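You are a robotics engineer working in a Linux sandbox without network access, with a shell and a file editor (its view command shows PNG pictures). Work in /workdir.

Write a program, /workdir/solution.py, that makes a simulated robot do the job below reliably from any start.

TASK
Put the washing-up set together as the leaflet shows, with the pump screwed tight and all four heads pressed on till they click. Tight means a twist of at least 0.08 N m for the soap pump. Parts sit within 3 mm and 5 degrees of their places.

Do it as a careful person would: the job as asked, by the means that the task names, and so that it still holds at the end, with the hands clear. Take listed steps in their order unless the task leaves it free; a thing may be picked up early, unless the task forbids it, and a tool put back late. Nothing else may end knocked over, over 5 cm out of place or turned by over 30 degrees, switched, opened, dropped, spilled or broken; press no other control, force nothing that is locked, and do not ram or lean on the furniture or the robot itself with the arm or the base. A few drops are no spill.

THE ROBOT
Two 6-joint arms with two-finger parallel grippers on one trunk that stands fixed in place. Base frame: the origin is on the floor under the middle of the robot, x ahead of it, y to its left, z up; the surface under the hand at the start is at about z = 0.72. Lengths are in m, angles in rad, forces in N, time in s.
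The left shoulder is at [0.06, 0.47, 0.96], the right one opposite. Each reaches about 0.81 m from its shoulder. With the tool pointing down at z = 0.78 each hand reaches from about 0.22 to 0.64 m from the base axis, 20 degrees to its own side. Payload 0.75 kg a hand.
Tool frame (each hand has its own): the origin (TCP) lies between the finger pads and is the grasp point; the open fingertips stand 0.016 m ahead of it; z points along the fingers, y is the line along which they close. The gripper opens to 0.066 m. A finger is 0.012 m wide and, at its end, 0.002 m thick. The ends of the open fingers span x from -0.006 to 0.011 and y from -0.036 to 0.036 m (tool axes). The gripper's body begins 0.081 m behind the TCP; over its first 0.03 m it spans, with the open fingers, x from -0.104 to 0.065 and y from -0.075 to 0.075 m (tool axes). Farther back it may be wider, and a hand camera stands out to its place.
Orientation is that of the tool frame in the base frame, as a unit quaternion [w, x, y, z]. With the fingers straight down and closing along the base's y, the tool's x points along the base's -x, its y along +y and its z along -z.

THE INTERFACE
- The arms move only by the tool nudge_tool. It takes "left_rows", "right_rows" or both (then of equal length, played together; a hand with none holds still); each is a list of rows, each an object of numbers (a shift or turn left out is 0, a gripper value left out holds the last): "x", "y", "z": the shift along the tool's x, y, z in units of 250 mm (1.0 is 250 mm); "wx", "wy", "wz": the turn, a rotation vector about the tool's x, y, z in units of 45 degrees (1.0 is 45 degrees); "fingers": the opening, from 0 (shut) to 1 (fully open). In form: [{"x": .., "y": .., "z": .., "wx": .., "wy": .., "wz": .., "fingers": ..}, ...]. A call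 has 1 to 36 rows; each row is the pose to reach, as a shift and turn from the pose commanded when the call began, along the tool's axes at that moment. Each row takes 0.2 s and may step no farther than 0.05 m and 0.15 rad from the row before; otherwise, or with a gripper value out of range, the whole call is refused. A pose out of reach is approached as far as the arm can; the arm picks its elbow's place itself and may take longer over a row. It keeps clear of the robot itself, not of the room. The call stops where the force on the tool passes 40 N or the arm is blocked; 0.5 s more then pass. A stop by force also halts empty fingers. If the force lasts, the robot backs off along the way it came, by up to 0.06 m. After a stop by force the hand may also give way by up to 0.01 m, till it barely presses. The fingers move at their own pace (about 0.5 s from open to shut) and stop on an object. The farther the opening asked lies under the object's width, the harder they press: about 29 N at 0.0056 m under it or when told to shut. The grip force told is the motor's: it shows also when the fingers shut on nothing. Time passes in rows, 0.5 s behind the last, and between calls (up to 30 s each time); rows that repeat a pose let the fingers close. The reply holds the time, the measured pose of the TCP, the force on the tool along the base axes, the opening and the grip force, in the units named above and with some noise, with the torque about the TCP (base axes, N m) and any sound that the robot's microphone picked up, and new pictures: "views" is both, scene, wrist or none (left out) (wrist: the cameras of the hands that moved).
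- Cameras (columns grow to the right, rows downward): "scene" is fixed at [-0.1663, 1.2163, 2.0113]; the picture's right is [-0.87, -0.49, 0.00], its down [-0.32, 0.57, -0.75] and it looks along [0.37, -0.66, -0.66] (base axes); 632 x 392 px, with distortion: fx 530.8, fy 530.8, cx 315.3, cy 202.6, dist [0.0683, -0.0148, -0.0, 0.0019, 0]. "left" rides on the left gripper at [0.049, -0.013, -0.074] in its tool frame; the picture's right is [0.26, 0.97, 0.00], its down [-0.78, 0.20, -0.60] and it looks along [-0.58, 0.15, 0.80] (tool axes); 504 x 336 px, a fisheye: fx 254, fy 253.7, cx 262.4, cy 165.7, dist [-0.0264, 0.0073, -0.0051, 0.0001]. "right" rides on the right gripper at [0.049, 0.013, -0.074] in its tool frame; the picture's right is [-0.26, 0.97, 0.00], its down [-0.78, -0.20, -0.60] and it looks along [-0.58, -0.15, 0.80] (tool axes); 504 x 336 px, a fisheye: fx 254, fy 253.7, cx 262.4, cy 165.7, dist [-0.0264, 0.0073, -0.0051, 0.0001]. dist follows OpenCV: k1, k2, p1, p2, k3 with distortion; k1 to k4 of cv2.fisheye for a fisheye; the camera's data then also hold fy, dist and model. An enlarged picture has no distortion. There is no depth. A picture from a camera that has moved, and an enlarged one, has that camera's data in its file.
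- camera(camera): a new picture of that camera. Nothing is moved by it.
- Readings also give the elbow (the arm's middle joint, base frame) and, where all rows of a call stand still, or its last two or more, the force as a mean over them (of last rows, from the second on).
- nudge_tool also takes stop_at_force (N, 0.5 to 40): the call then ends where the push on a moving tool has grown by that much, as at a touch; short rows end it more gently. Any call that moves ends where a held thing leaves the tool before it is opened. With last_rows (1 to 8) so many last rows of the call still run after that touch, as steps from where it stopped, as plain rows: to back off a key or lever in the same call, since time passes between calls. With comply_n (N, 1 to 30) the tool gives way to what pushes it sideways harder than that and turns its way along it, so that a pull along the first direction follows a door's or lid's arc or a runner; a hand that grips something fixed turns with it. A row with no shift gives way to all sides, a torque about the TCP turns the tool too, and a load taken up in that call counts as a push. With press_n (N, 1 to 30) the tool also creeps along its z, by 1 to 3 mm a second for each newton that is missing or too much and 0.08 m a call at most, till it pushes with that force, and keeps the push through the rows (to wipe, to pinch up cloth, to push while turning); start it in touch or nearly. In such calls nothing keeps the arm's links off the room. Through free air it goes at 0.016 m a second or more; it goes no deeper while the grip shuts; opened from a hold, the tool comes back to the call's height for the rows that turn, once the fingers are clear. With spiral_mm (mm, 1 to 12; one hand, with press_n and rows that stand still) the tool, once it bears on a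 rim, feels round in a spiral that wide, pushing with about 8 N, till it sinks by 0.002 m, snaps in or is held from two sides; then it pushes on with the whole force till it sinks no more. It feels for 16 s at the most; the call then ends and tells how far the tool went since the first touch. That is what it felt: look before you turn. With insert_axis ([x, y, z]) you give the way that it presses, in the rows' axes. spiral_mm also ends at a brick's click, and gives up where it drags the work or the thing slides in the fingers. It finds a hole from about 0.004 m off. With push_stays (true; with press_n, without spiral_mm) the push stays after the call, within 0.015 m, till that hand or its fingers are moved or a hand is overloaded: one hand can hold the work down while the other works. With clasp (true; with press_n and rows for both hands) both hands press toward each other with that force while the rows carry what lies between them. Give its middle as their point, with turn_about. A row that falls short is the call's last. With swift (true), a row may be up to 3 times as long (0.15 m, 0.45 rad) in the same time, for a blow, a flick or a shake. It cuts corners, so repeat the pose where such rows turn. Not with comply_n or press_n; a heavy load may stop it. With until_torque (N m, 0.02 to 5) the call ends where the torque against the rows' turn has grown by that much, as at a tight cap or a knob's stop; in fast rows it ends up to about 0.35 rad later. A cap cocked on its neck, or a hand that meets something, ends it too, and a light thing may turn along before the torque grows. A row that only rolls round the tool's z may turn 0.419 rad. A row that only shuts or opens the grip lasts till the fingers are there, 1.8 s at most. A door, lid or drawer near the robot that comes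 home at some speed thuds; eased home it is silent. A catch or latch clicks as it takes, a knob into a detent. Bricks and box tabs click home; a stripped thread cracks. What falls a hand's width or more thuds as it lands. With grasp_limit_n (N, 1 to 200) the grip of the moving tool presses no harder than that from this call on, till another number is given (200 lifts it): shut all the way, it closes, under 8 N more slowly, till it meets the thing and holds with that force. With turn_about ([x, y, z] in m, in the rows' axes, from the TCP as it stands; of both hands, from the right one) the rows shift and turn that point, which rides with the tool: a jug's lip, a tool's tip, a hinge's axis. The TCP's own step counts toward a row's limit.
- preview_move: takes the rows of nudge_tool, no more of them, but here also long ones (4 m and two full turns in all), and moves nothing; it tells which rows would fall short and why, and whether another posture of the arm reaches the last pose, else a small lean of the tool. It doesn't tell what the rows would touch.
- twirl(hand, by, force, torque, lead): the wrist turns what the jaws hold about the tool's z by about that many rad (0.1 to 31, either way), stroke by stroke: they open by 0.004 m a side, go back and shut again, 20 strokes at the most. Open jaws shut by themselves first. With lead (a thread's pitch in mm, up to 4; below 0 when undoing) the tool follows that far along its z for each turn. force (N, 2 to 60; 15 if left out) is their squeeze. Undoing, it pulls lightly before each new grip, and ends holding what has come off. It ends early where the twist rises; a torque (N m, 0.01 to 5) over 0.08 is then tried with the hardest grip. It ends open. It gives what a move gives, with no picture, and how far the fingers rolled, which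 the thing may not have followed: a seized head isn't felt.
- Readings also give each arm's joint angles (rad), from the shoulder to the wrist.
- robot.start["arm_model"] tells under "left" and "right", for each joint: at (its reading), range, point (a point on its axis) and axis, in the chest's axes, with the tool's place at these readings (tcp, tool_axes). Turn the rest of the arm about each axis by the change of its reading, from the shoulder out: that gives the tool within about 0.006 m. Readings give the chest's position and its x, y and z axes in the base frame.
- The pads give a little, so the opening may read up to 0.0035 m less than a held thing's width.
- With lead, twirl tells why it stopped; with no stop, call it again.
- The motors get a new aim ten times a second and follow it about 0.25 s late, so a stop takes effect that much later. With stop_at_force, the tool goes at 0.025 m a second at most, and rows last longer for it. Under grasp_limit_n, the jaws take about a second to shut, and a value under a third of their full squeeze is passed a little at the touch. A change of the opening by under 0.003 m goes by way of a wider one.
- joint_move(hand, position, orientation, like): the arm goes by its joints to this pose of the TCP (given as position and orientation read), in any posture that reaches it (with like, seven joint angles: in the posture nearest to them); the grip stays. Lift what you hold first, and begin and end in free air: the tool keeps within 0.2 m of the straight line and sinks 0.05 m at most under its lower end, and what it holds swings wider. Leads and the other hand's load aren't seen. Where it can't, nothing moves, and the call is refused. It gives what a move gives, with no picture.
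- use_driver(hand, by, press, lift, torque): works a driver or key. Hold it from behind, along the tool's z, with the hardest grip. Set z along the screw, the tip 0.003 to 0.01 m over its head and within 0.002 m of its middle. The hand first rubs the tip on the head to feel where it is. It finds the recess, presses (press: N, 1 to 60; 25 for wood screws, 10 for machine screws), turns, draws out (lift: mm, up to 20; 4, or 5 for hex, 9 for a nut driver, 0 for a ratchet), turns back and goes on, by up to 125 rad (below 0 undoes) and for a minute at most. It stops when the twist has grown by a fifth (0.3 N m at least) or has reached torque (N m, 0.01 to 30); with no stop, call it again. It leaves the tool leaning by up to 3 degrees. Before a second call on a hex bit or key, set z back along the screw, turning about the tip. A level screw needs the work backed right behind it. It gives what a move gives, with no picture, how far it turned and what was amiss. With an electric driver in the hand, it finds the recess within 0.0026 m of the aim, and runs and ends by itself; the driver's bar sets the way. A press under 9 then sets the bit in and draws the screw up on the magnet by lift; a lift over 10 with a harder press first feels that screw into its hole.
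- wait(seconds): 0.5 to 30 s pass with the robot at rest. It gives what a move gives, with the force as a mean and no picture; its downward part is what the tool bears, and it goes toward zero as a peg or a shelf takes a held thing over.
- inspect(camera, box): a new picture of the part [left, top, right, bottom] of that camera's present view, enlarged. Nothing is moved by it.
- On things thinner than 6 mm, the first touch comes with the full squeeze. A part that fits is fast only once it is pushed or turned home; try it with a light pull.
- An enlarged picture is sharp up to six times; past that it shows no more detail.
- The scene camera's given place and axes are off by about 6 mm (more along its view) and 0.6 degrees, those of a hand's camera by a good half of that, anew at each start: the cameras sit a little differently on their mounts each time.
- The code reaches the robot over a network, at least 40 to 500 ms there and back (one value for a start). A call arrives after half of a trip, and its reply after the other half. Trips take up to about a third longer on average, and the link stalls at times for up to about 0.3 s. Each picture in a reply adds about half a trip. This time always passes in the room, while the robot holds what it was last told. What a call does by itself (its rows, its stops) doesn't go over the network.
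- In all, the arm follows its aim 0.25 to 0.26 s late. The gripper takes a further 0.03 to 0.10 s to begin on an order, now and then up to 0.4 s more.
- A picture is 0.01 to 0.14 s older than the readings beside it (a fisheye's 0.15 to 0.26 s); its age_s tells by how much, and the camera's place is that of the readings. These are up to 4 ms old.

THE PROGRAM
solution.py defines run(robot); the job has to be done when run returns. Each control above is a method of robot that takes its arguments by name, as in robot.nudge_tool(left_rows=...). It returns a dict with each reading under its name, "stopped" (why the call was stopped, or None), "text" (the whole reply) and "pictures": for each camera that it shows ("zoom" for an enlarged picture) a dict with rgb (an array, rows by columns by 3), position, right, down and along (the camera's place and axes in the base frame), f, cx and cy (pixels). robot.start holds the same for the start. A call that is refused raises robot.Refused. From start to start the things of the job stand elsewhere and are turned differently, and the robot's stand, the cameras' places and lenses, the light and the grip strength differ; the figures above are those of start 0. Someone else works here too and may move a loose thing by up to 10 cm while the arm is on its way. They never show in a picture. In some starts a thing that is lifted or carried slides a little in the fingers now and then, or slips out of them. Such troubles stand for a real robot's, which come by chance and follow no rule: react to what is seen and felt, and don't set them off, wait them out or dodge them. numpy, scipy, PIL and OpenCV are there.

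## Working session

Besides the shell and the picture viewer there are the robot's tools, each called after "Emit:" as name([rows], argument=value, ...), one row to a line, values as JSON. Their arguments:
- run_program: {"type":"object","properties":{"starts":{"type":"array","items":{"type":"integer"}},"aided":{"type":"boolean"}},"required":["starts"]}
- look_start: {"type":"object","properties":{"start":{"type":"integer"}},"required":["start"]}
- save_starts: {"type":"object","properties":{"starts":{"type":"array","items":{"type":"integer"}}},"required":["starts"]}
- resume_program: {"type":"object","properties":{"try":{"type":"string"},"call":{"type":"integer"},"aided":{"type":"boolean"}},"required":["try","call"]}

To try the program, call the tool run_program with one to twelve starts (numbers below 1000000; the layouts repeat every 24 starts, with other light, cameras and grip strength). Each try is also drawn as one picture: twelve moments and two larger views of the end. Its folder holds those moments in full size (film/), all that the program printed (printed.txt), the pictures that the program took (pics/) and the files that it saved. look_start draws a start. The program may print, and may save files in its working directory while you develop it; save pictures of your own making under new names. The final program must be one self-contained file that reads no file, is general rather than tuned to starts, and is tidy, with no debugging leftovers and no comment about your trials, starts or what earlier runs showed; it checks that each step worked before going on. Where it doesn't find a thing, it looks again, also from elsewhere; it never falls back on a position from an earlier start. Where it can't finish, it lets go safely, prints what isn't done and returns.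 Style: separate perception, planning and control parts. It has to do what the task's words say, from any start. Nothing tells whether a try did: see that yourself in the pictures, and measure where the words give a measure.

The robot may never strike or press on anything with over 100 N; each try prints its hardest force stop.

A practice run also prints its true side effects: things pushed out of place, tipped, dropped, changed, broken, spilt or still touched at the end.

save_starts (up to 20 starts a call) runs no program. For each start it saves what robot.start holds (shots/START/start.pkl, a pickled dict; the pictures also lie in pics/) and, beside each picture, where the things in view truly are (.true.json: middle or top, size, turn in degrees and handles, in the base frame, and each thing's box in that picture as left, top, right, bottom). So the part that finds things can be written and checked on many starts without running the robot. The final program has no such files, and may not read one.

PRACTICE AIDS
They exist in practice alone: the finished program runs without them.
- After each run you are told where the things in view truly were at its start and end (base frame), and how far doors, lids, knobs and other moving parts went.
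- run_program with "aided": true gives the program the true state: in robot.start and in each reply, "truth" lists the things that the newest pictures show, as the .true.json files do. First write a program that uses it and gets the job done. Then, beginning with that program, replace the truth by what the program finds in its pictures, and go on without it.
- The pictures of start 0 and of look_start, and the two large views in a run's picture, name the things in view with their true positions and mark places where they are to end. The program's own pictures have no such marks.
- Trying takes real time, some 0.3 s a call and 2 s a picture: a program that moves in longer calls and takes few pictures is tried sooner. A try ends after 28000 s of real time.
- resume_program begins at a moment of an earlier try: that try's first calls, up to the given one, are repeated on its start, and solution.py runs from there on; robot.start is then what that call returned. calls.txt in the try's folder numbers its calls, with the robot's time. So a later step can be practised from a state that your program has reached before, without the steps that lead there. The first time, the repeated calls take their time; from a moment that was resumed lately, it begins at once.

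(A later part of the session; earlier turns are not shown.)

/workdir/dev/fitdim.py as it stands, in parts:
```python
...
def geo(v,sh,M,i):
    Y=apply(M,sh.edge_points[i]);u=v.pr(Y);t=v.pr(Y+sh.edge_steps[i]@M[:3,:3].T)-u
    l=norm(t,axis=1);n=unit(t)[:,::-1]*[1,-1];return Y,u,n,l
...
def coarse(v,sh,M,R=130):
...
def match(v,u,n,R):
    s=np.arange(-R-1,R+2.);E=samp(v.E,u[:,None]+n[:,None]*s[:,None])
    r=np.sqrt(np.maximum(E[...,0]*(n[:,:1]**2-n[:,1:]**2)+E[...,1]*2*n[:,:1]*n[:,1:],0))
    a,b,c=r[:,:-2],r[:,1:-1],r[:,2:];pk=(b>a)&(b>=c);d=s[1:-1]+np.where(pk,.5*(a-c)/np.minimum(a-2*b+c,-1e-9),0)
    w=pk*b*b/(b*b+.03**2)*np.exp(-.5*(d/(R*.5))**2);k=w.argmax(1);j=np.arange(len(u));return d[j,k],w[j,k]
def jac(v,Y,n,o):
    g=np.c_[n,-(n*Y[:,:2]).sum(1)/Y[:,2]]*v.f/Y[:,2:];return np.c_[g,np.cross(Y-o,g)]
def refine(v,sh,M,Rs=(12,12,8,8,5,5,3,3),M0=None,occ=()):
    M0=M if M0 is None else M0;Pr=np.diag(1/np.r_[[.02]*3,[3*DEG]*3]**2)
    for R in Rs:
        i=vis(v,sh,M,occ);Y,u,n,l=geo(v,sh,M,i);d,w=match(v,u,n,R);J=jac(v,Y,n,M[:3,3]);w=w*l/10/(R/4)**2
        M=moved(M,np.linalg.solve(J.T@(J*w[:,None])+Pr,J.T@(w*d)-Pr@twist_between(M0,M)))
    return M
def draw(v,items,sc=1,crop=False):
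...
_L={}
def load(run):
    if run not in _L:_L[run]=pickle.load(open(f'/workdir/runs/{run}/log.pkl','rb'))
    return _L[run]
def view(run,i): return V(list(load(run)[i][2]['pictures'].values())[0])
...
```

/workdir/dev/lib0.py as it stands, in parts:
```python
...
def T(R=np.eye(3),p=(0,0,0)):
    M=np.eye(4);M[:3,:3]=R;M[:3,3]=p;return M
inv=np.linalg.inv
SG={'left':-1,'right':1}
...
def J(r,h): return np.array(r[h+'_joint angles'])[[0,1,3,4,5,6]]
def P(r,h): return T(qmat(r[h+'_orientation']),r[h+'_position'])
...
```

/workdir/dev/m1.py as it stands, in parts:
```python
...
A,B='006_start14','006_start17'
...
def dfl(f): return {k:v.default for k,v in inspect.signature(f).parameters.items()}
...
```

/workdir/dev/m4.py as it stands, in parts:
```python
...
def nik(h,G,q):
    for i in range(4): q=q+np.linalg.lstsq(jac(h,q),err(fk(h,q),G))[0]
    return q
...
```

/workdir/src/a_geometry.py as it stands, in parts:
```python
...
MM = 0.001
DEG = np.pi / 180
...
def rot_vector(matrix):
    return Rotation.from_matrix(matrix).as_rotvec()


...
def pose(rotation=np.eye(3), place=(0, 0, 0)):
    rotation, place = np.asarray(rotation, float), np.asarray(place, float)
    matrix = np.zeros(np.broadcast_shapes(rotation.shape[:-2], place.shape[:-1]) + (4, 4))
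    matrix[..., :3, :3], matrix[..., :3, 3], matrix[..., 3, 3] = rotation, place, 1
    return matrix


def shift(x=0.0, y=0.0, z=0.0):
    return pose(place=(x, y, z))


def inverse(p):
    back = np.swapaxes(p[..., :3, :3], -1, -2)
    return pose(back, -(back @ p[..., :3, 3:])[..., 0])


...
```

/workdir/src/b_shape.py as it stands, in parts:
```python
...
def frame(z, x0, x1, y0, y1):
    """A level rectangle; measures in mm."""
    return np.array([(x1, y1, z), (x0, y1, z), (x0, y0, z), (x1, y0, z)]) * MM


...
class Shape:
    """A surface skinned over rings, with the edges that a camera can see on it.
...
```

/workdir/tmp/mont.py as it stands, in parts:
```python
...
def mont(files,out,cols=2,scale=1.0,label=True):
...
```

```bash
cd /workdir; cat > tmp/plot.py <<'E'
import cv2,numpy as np
COL=[(200,0,0),(0,0,220),(0,150,0),(0,140,220),(180,0,180),(120,120,0)]
def plot(series,title='',w=600,h=220,x=None):
    im=np.full((h,w,3),255,np.uint8);S=[np.asarray(s,float) for s in series];lo=min(np.nanmin(s) for s in S);hi=max(np.nanmax(s) for s in S)+1e-9
    Y=lambda v:(h-15-(v-lo)/(hi-lo)*(h-30))
    if lo<0<hi: cv2.line(im,(0,int(Y(0))),(w,int(Y(0))),(200,200,200))
    for s,c in zip(S,COL):
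        xx=np.arange(len(s)) if x is None else np.asarray(x);X=45+(xx-xx.min())/(xx.max()-xx.min()+1e-12)*(w-55)
        p=np.c_[X,Y(s)].round().astype(np.int32);cv2.polylines(im,[p],False,c,1,cv2.LINE_AA)
        for a in p: cv2.circle(im,tuple(a),1,c,-1)
    cv2.putText(im,f'{hi:.3g}',(0,15),0,.4,0);cv2.putText(im,f'{lo:.3g}',(0,h-10),0,.4,0);cv2.putText(im,title,(w//2,12),0,.45,0);cv2.rectangle(im,(0,0),(w-1,h-1),0)
    return im
E
cat > dev/m8.py <<'E'
exec(open('/workdir/dev/m4.py').read().split('for s,o in D')[0])
import sys;sys.path.insert(0,'/workdir/tmp');from mont import mont;from plot import plot
L=pickle.load(open('/workdir/runs/009_start5/log.pkl','rb'));ims=[]
for h in SG:
    Qc=np.degrees([nik(h,c[h],J(r,h)) for t,c,r in L]);Qr=np.degrees([nik(h,P(r,h),J(r,h)) for t,c,r in L]);Qj=np.degrees([J(r,h) for t,c,r in L])
    ims+=[plot([Qc[:,j],Qr[:,j],Qj[:,j]],f'{h} {j}') for j in range(6)]
    ims+=[plot([[c[h][j,3]*1e3 for t,c,r in L],[r[h+'_position'][j]*1e3 for t,c,r in L]],f'{h} p{j}') for j in range(3)]
    ims+=[plot([[r[h+'_wrist_force'][j] for t,c,r in L]],f'{h} F{j}') for j in range(3)]
mont(ims,'/workdir/tmp/a.png',3)
E
python3 dev/m8.py
```

```text
(no output)
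```

View /workdir/tmp/a.png

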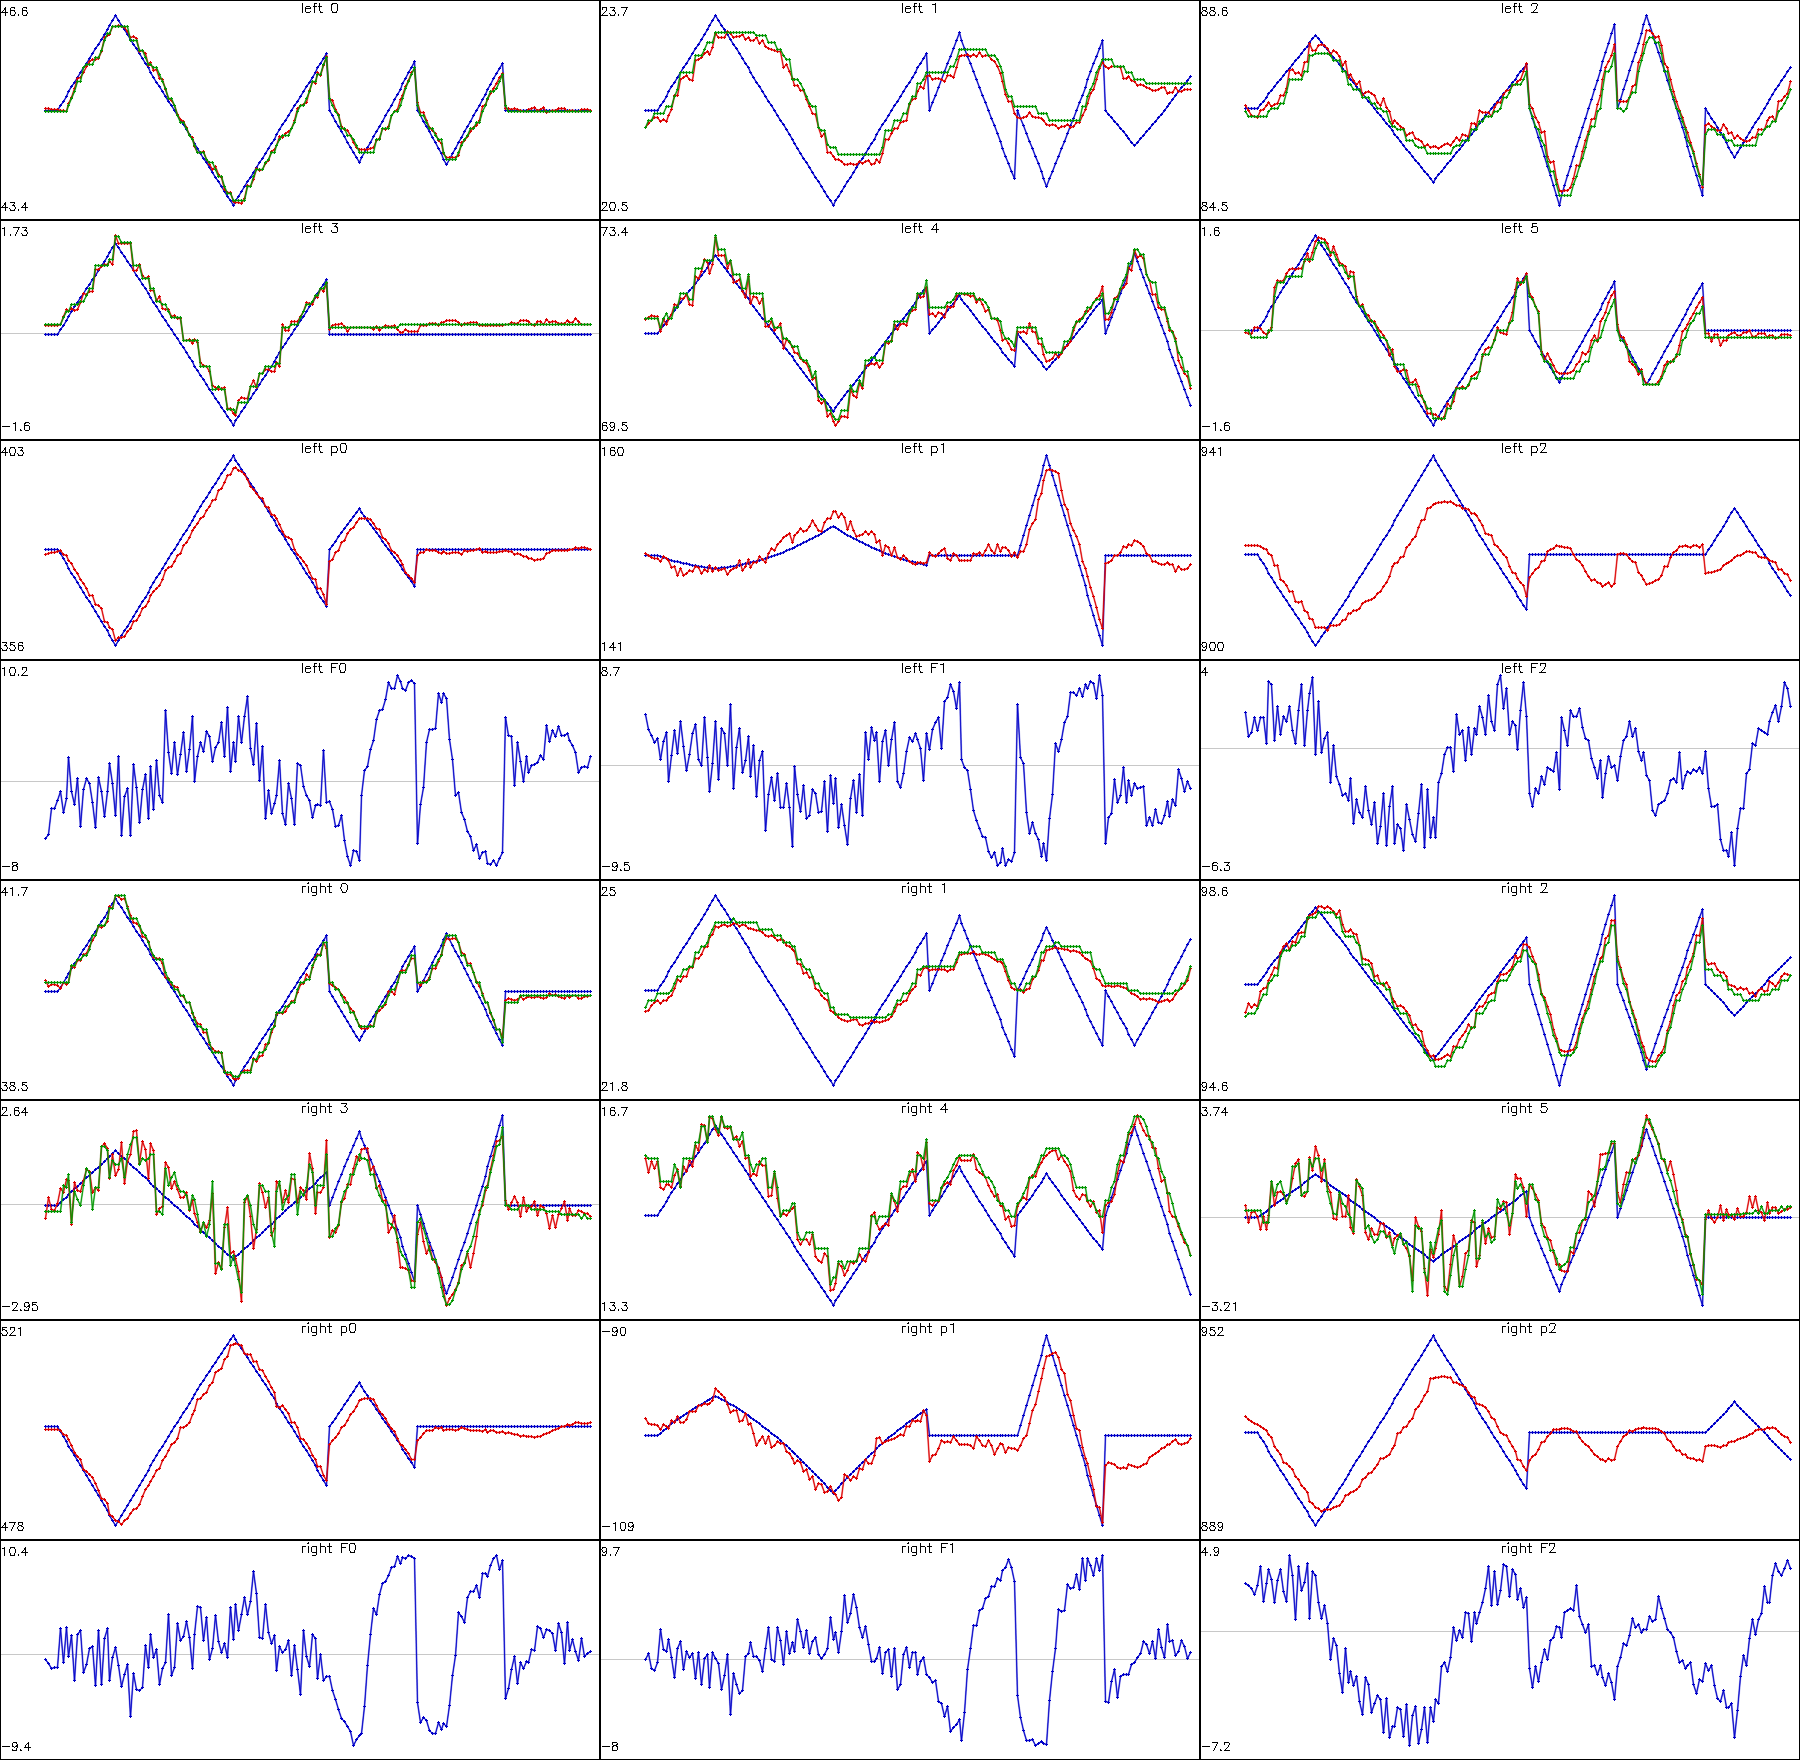

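```bash
cd /workdir
cat > dev/m9.py <<'E'
__name__='x';exec(open('/workdir/dev/m1.py').read())
D=pickle.load(open('/workdir/tmp/kin.pkl','rb'))
def qm(q): return Rotation.from_quat([q[1],q[2],q[3],q[0]]).as_matrix()
for s,o in D.items():
  for h in('left','right'):
    O=[a for a in o if a['h']==h];A_=np.vstack([np.c_[qm(a['r'][h+'_orientation']),np.eye(3)] for a in O]);b=np.concatenate([a['cam'][:3,3]-a['r'][h+'_position'] for a in O])
    x=np.linalg.lstsq(A_,b)[0];Rm=Rotation.from_matrix([qm(a['r'][h+'_orientation']).T@a['cam'][:3,:3] for a in O]).mean()
    print(s,h,x*1e3,(A_@x-b).std()*1e3,Rm.as_rotvec().round(4).tolist())
def finger(sg,w,x0=-2.3,x1=7.3,a0=.315,a1=.315,t=1.2,si=.087,so=.4,zt=16,y0=0,zb=-24):
    def fr(z):
        d=zt-z;return frame(z,x0-a0*d,x1+a1*d,*sorted((sg*(w/2+y0+si*d),sg*(w/2+y0+t+so*d))))
    return ['black',fr(zb),fr(zt)]
mounts=pickle.load(open('/workdir/tmp/mounts.pkl','rb'))
C='007_start3';ims=[]
def hand(w,**k): return Shape(finger(1,w,**k),finger(-1,w,**k),spacing=1*MM)
vis0=vis
def vis(v,sh,M,occ=()):
    i=vis0(v,sh,M);return i[sh.edge_points[i,2]>-.02]
obs=[]
for i in(0,1,2,4,5,6,8,9,10):
    e=load(C)[i];v=view(C,i);r=e[3];w=r['right_gripper_width']*1e3;sh=hand(w)
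    M=inverse(v.pose)@pose(qm(r['right_orientation']),r['right_position'])
    M=refine(v,sh,coarse(v,sh,M,130 if i<8 else 30),(16,12,12,8,8,5));obs.append([v,M,w])
from scipy.optimize import least_squares
p={k:v for k,v in dfl(finger).items() if k not in('sg','w')};free='x1 a0 a1 t si so y0'.split()
for R in(10,8,8,6,5,4,3,3,3):
    H=np.eye(len(free))*1.;g=np.zeros(len(free))
    for o in obs:
        v,M,w_=o;sh=hand(w_,**p);dX=[(hand(w_,**{**p,k:p[k]+1e-6}).edge_points-sh.edge_points)/1e-6 for k in free]
        M=o[1]=refine(v,sh,M,(R,R));i=vis(v,sh,M);Y,u,n,l=geo(v,sh,M,i);d,w=match(v,u,n,R);J=jac(v,Y,n,M[:3,3]);w=w*l/10
        K=np.stack([(J[:,:3]*(x[i]@M[:3,:3].T)).sum(1) for x in dX],1)
        A=np.linalg.inv(J.T@(J*w[:,None])+np.diag(1/np.r_[[.02]*3,[3*DEG]*3]**2));B=K.T@(J*w[:,None])
        H+=K.T@(K*w[:,None])-B@A@B.T;g+=K.T@(w*d)-B@A@(J.T@(w*d))
    c=np.zeros(len(free));c[1]=1;c[2]=-1;H+=np.outer(c,c)*1e8
    for k,x in zip(free,np.linalg.solve(H,g)):p[k]+=x
print({k:round(float(v),3) for k,v in p.items()})
for o in obs: ims.append(draw(o[0],[(hand(o[2],**p),o[1])],2,True))
for o in obs[6:]: print(inverse(o[1])[:3,3]*1e3,rot_vector(inverse(o[1])[:3,:3]))
sh=hand(66,**p)
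for (s,h),Mt in mounts.items():
    run=f'008_start{s}';L=load(run);rs=[]
    for i in [i for i,e in enumerate(L) if e[0]==h][26:34]:
        v=view(run,i);M=inverse(Mt)
        for R in(24,24,16,12,8,5,3,3):
            j=vis(v,sh,M);Y,u,n,l=geo(v,sh,M,j);d,w=match(v,u,n,R);J=jac(v,Y,n,M[:3,3])[:,:3];M=shift(*np.linalg.solve(J.T@(J*w[:,None]),J.T@(w*d)))@M
        rs.append(np.r_[(Mt@M)[:3,3]*1e3,w.mean()])
    print(s,h,np.median(rs,0),np.std(rs,0))
    if s==1: ims.append(draw(v,[(sh,M)],2,True))
    if h=='right':_L.clear()
mont(ims,'/workdir/tmp/a.png',4,.85)
E
time python3 dev/m9.py
```

```text
1 left [ 48.637 -12.867 -74.034  -0.618  -1.108  -0.05 ] 0.16225787184884707 [-0.5445, -0.4193, 1.264]
1 right [ 48.456  12.781 -73.89   -0.488   1.581  -0.095] 0.16929210315287063 [-0.4474, -0.5825, 1.7586]
25 left [ 48.622 -12.845 -73.883  -0.823   0.243   0.105] 0.14452611234037496 [-0.5434, -0.419, 1.2639]
25 right [ 48.641  12.853 -74.119   1.104   0.614  -0.255] 0.15114805905077225 [-0.4477, -0.5817, 1.7596]
49 left [ 48.684 -12.9   -74.14   -0.672   0.423  -0.151] 0.1771428246559627 [-0.5441, -0.4188, 1.2629]
49 right [ 48.522  12.816 -73.877   1.117   0.263  -0.032] 0.15222032264391344 [-0.4475, -0.5823, 1.7584]
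73 left [ 48.303 -12.813 -73.499  -0.547   0.656   0.023] 0.15837480291384617 [-0.5441, -0.4191, 1.2652]
73 right [ 48.641  12.887 -74.045   1.26    0.024  -0.182] 0.16408551777642658 [-0.4479, -0.5833, 1.7602]
{'x0': -2.3, 'x1': 7.155, 'a0': 0.285, 'a1': 0.285, 't': 1.458, 'si': 0.103, 'so': 0.449, 'zt': 16.0, 'y0': 0.198, 'zb': -24.0}
[ 55.096   9.802 -71.961] [-0.526 -0.647  1.74 ]
[ 55.386   9.366 -72.526] [-0.529 -0.644  1.739]
[ 56.048   9.044 -74.282] [-0.529 -0.637  1.737]
1 left [-0.16  -1.013  1.126  0.464] [0.11  0.052 0.148 0.023]
1 right [-0.564  1.288  1.171  0.421] [0.09  0.061 0.295 0.011]
25 left [-0.18  -0.918  1.335  0.475] [0.824 0.363 2.039 0.015]
25 right [-0.668  1.632  0.777  0.483] [ 7.184  2.12  15.954  0.067]
49 left [-0.244 -0.952  1.721  0.496] [1.136 0.432 2.646 0.018]
49 right [-0.298  1.474  0.9    0.409] [4.632 1.94  9.605 0.021]
73 left [ 0.135 -0.778  1.078  0.515] [1.343 0.443 3.169 0.019]
73 right [-0.146  1.381  2.338  0.411] [3.865 1.318 9.314 0.034]
real	0m9.172s
user	0m8.376s
sys	0m0.443s
```

View /workdir/tmp/a.png

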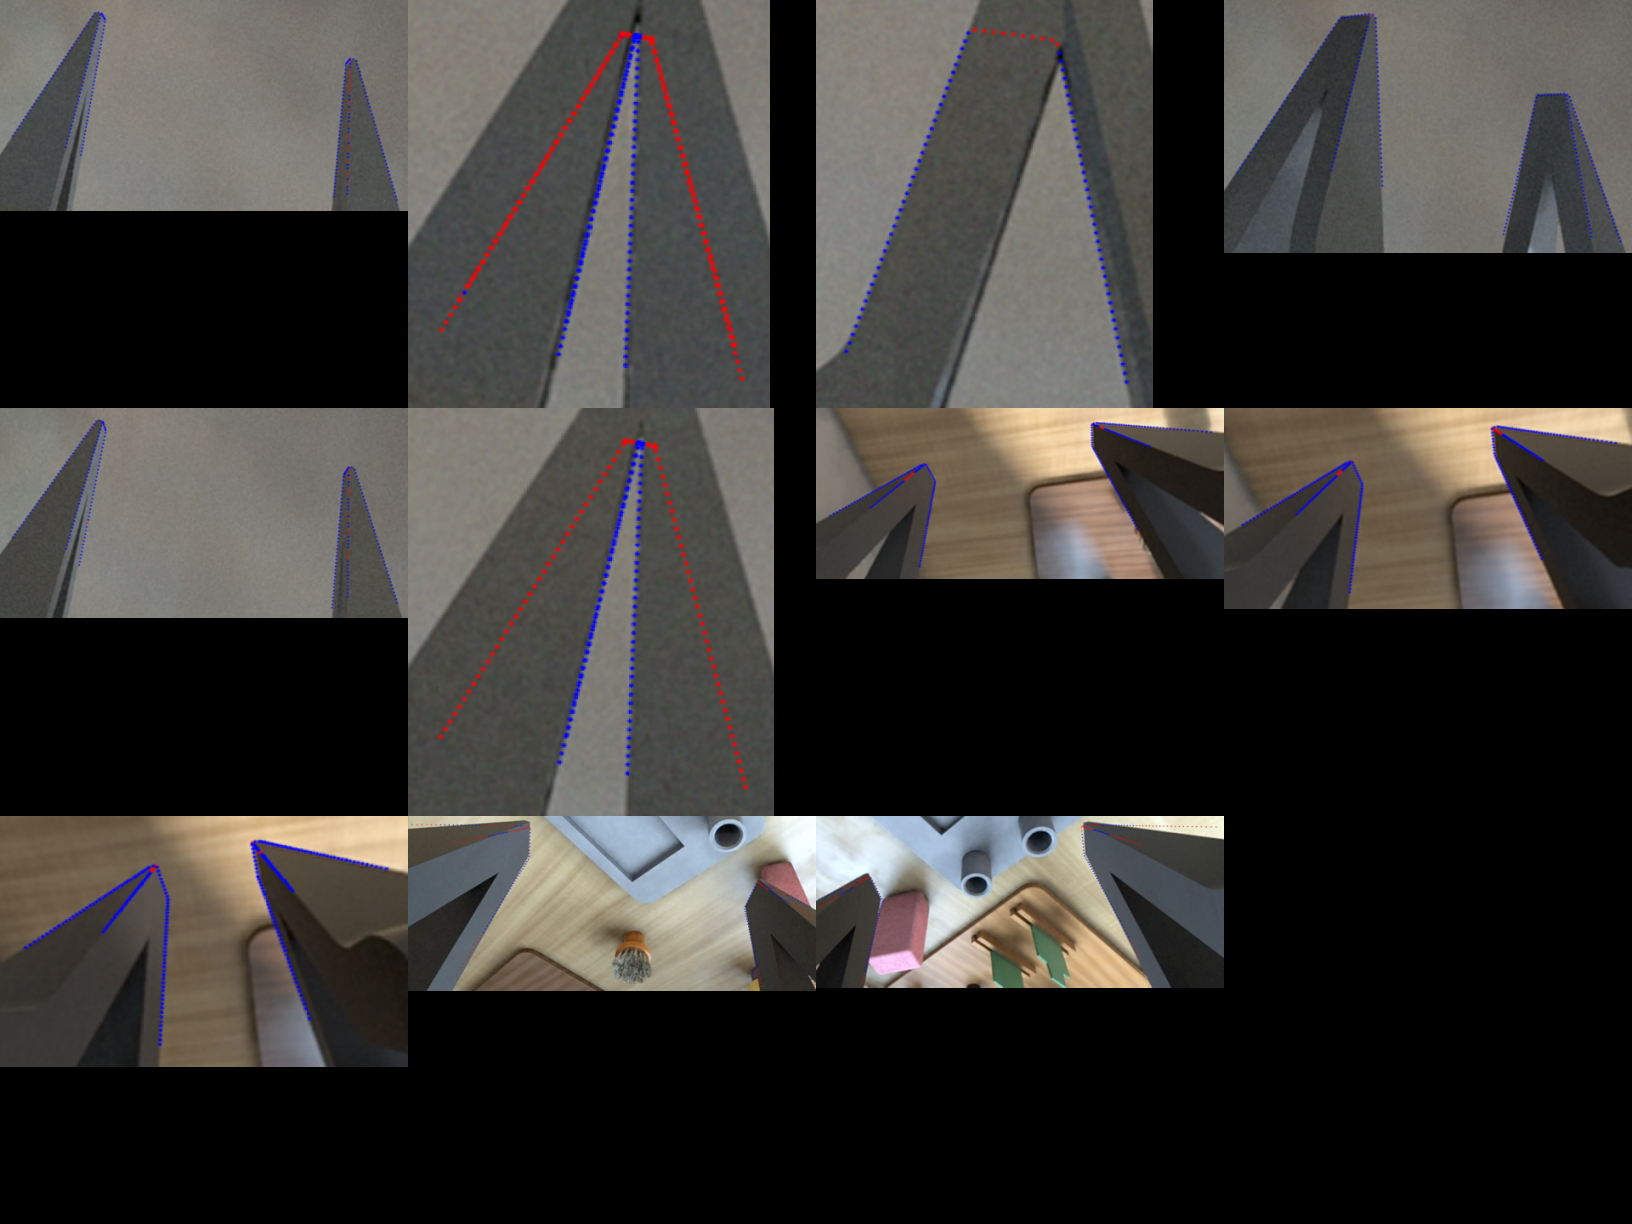

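```bash
cd /workdir && ls -la . src dev tmp runs && cat src/a_geometry.py src/b_shape.py
```

```text
.:
total 48
drwxr-xr-x  9 agent agent 4096 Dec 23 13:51 .
drwxr-xr-x 22 root  root  4096 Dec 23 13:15 ..
drwxr-xr-x  2 agent agent 4096 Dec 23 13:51 dev
drwxr-xr-x  2 agent agent 4096 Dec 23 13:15 pics
drwxr-xr-x 17 agent agent 4096 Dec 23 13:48 runs
drwxr-xr-x 22 agent agent 4096 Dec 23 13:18 shots
-rw-r--r--  1 agent agent 5292 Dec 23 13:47 solution.py
drwxr-xr-x  2 agent agent 4096 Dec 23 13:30 src
drwxr-xr-x  3 agent agent 4096 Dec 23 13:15 start0
drwxr-xr-x  2 agent agent 4096 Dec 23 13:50 tmp

dev:
total 84
drwxr-xr-x 2 agent agent 4096 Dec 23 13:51 .
drwxr-xr-x 9 agent agent 4096 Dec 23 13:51 ..
-rw-r--r-- 1 agent agent  789 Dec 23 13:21 e1.py
-rw-r--r-- 1 agent agent  603 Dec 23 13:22 e2.py
-rw-r--r-- 1 agent agent 1239 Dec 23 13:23 e3.py
-rw-r--r-- 1 agent agent 1136 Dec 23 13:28 e4.py
-rw-r--r-- 1 agent agent 1249 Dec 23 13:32 e5.py
-rw-r--r-- 1 agent agent  763 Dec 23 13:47 e6.py
-rw-r--r-- 1 agent agent 5399 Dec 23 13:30 fitdim.py
-rw-r--r-- 1 agent agent 4529 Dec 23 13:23 lib0.py
-rw-r--r-- 1 agent agent 1618 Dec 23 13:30 m1.py
-rw-r--r-- 1 agent agent 3837 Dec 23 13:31 m2.py
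-rw-r--r-- 1 agent agent  706 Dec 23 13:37 m3.py
-rw-r--r-- 1 agent agent 1875 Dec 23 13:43 m4.py
-rw-r--r-- 1 agent agent 1390 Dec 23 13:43 m5.py
-rw-r--r-- 1 agent agent 1612 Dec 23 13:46 m6.py
-rw-r--r-- 1 agent agent 1067 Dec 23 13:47 m7.py
-rw-r--r-- 1 agent agent  697 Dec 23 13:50 m8.py
-rw-r--r-- 1 agent agent 2961 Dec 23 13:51 m9.py

runs:
total 68
drwxr-xr-x 17 agent agent 4096 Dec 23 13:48 .
drwxr-xr-x  9 agent agent 4096 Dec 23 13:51 ..
drwxr-xr-x  3 agent agent 4096 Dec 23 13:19 002_start0
drwxr-xr-x  4 agent agent 4096 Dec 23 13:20 003_start2
drwxr-xr-x  4 agent agent 4096 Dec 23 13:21 004_start2
drwxr-xr-x  4 agent agent 4096 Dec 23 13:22 005_start0
drwxr-xr-x  4 agent agent 4096 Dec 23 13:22 005_start14
drwxr-xr-x  4 agent agent 4096 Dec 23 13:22 005_start16
drwxr-xr-x  4 agent agent 4096 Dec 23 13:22 005_start7
drwxr-xr-x  4 agent agent 4096 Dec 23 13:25 006_start14
drwxr-xr-x  4 agent agent 4096 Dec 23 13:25 006_start17
drwxr-xr-x  4 agent agent 4096 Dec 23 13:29 007_start3
drwxr-xr-x  4 agent agent 4096 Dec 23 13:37 008_start1
drwxr-xr-x  4 agent agent 4096 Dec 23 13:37 008_start25
drwxr-xr-x  4 agent agent 4096 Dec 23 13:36 008_start49
drwxr-xr-x  4 agent agent 4096 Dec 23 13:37 008_start73
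drwxr-xr-x  4 agent agent 4096 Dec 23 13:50 009_start5

src:
total 20
drwxr-xr-x 2 agent agent 4096 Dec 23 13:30 .
drwxr-xr-x 9 agent agent 4096 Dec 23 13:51 ..
-rw-r--r-- 1 agent agent 3176 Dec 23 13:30 a_geometry.py
-rw-r--r-- 1 agent agent 6174 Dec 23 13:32 b_shape.py

tmp:
total 2392
drwxr-xr-x 2 agent agent    4096 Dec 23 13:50 .
drwxr-xr-x 9 agent agent    4096 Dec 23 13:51 ..
-rw-r--r-- 1 agent agent 1363357 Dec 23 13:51 a.png
-rw-r--r-- 1 agent agent 1059857 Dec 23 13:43 kin.pkl
-rw-r--r-- 1 agent agent     749 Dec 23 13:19 mont.py
-rw-r--r-- 1 agent agent    1461 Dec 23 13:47 mounts.pkl
-rw-r--r-- 1 agent agent     559 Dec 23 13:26 nm.py
-rw-r--r-- 1 agent agent     866 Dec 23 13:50 plot.py
"""Assemble the washing-up set with two arms.

The file has five parts: geometry, models, perception, planning and control.
Poses are 4 x 4 matrices in the base frame; twists are (shift, rotation vector).
"""
import itertools
from dataclasses import dataclass, field

import cv2
import numpy as np
from scipy.spatial import cKDTree
from scipy.spatial.transform import Rotation

# ======================================================================================
# Geometry
# ======================================================================================

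MM = 0.001
DEG = np.pi / 180
UP = np.array([0.0, 0.0, 1.0])
norm = np.linalg.norm


def unit(v):
    v = np.asarray(v, float)
    return v / np.maximum(norm(v, axis=-1, keepdims=True), 1e-15)


def rot(vector):
    return Rotation.from_rotvec(vector).as_matrix()


def rot_vector(matrix):
    return Rotation.from_matrix(matrix).as_rotvec()


def axis_rot(axis, angle):
    """Rotation about a coordinate axis; an array of angles gives a stack of matrices."""
    angle = np.asarray(angle, float)
    i, j = (axis + 1) % 3, (axis + 2) % 3
    matrix = np.zeros(angle.shape + (3, 3))
    matrix[..., axis, axis] = 1
    matrix[..., i, i] = matrix[..., j, j] = np.cos(angle)
    matrix[..., j, i] = np.sin(angle)
    matrix[..., i, j] = -matrix[..., j, i]
    return matrix


def rot_x(angle):
    return axis_rot(0, angle)


def rot_y(angle):
    return axis_rot(1, angle)


def rot_z(angle):
    return axis_rot(2, angle)


def rot_between(a, b):
    """The least rotation that takes direction a to direction b."""
    a, b = unit(a), unit(b)
    axis = np.cross(a, b)
    if norm(axis) < 1e-9:
        axis = np.cross(a, np.eye(3)[np.argmin(np.abs(a))])
    return rot(unit(axis) * angle_between(a, b))


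def angle_between(a, b):
    return np.arccos(np.clip(np.sum(unit(a) * unit(b), axis=-1), -1, 1))


def wrap(angle, period=2 * np.pi):
    return (angle + period / 2) % period - period / 2


def pose(rotation=np.eye(3), place=(0, 0, 0)):
    rotation, place = np.asarray(rotation, float), np.asarray(place, float)
    matrix = np.zeros(np.broadcast_shapes(rotation.shape[:-2], place.shape[:-1]) + (4, 4))
    matrix[..., :3, :3], matrix[..., :3, 3], matrix[..., 3, 3] = rotation, place, 1
    return matrix


def shift(x=0.0, y=0.0, z=0.0):
    return pose(place=(x, y, z))


def inverse(p):
    back = np.swapaxes(p[..., :3, :3], -1, -2)
    return pose(back, -(back @ p[..., :3, 3:])[..., 0])


def apply(p, points):
    return np.asarray(points) @ p[:3, :3].T + p[:3, 3]


def moved(p, twist):
    """The pose shifted, and turned about its own origin, along the base axes."""
    return pose(rot(twist[3:]) @ p[:3, :3], p[:3, 3] + twist[:3])


def twist_between(a, b):
    return np.r_[b[:3, 3] - a[:3, 3], rot_vector(b[:3, :3] @ a[:3, :3].T)]


def yaw_of(p):
    return np.arctan2(p[1, 0], p[0, 0])


def skew(v):
    return np.array([[0, -v[2], v[1]], [v[2], 0, -v[0]], [-v[1], v[0], 0]])


def carry_twist(origin, to):
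    """Matrix that restates a twist about one point as a twist about another."""
    matrix = np.eye(6)
    matrix[:3, 3:] = -skew(np.asarray(to) - origin)
    return matrix


# ======================================================================================
# Models: the shapes of the parts and of the hands
# ======================================================================================

def ring(z, half_x, half_y=None, radius=None, centre=(0, 0), steps=8):
    """A level rounded rectangle (a circle if only half_x is given); measures in mm."""
    half_y = half_x if half_y is None else half_y
    radius = half_x - 0.002 if radius is None else radius
    points = []
    for quarter, (sx, sy) in enumerate(((1, 1), (-1, 1), (-1, -1), (1, -1))):
        for a in (quarter + np.linspace(0, 1, steps + 1)) * np.pi / 2:
            points.append((centre[0] + sx * (half_x - radius) + radius * np.cos(a),
                           centre[1] + sy * (half_y - radius) + radius * np.sin(a), z))
    return np.array(points) * MM


def frame(z, x0, x1, y0, y1):
    """A level rectangle; measures in mm."""
    return np.array([(x1, y1, z), (x0, y1, z), (x0, y0, z), (x1, y0, z)]) * MM


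def turned(*profile, centre=(0, 0)):
    """Rings of a turned piece from (radius, height) pairs; a word sets the colour."""
    return [p if isinstance(p, str) else ring(p[1], p[0], centre=centre) for p in profile]


def block(colour, x0, x1, y0, y1, z0, z1):
    return [colour, frame(z0, x0, x1, y0, y1), frame(z1, x0, x1, y0, y1)]


class Shape:
    """A surface skinned over rings, with the edges that a camera can see on it.

    Each piece is a list of rings, with colour names between them, closed at both ends.
    """

    CREASE = np.cos(40 * DEG)

    def __init__(self, *pieces, spacing=2 * MM):
        quads, colours, edges = [], [], []
        for piece in pieces:
            self._skin(piece, quads, colours, edges)
        self.quads, self.colours = np.array(quads), np.array(colours)
        cross = np.cross(self.quads[:, 2] - self.quads[:, 0], self.quads[:, 3] - self.quads[:, 1])
        self.normals, self.areas = unit(cross), norm(cross, axis=1) / 2
        self._sample_edges(edges, spacing)
        real = self.areas > 1e-10
        self.quads, self.colours = self.quads[real], self.colours[real]
        self.normals, self.areas = self.normals[real], self.areas[real]
        self.corners = np.unique(self.quads.reshape(-1, 3).round(6), axis=0)
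        self.middle = (self.corners.min(axis=0) + self.corners.max(axis=0)) / 2
        self.radius = norm(self.corners - self.middle, axis=1).max()

    @staticmethod
    def _skin(piece, quads, colours, edges):
        rings, bands = [], []
        for item in piece:
            if isinstance(item, str):
                colour = item
            else:
                rings.append(item)
                bands.append(colour)
        rings = np.array(rings)
        rings = rings[:, norm(rings - np.roll(rings, -1, axis=1), axis=2).max(axis=0) > 1e-5]
        ends = np.broadcast_to(rings[[0, -1]].mean(axis=1, keepdims=True), (2,) + rings.shape[1:])
        rings = np.concatenate([ends[:1], rings, ends[1:]])
        count = rings.shape[1]
        for level, band in enumerate(bands + [colour]):
            low, high = rings[level], rings[level + 1]
            for k in range(count):
                here, after = len(quads), (k + 1) % count
                quads.append((low[k], low[after], high[after], high[k]))
                colours.append(band)
                edges.append((low[after], high[after], here, here - k + after))
                if level:
                    edges.append((low[k], low[after], here, here - count))

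    def _sample_edges(self, edges, spacing):
        start, end, one, other = map(np.array, zip(*edges))
        length = norm(end - start, axis=1)
        bend = np.sum(self.normals[one] * self.normals[other], axis=1)
        marked = (bend < self.CREASE) | (self.colours[one] != self.colours[other])
        keep = np.flatnonzero((length > 5e-5) & (marked | (np.abs(bend) < 0.9999)))
        counts = np.maximum(1, np.round(length[keep] / spacing + 0.01)).astype(int)
        index = np.repeat(keep, counts)
        along = np.concatenate([(np.arange(n) + 0.5) / n for n in counts])[:, None]
        self.edge_points = start[index] * (1 - along) + end[index] * along
        self.edge_steps = (end - start)[index] / np.repeat(counts, counts)[:, None]
        self.edge_normals = np.stack([self.normals[one[index]], self.normals[other[index]]])
        self.edge_colours = np.stack([self.colours[one[index]], self.colours[other[index]]])
        self.edge_marked = marked[index]

    def edges_facing(self, eye):
        """Indices of the edge points on outlines and creases as seen from eye."""
        front = np.sum(self.edge_normals * (eye - self.edge_points), axis=2) > 0
        return np.flatnonzero((front[0] != front[1]) | (self.edge_marked & front[0]))

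    def hides(self, eye, points, slack=0.4 * MM):
        """Which of the points lie behind this surface as seen from eye."""
        hidden = np.zeros(len(points), bool)
        rays = points - eye
        near = norm(np.cross(unit(rays), self.middle - eye), axis=1) < self.radius
        if not near.any():
            return hidden
        height = np.sum(self.normals * (eye - self.quads[:, 0]), axis=1)
        front = height > 0
        quads = (self.quads[front] - eye).astype(np.float32)
        rays = rays[near].astype(np.float32)
        inside = rays @ self.normals[front].T.astype(np.float32) < -(height[front] + slack)
        for k in range(4):
            side = np.cross(quads[:, k], quads[:, (k + 1) % 4] - quads[:, k])
            inside &= rays @ side.T <= 0
        hidden[near] = inside.any(axis=1)
        return hidden

    def scatter(self, count):
        """Points spread over the surface, with their normals and colours."""
        share = (np.arange(count) + 0.5) / count * self.areas.sum()
        index = np.searchsorted(np.cumsum(self.areas), share)
        s, t = ((np.arange(count)[:, None] * [0.7548776662, 0.5698402910]) % 1).T[..., None]
        q = self.quads[index]
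        points = (q[:, 0] * (1 - s) + q[:, 1] * s) * (1 - t) + (q[:, 3] * (1 - s) + q[:, 2] * s) * t
        return points, self.normals[index], self.colours[index]
```

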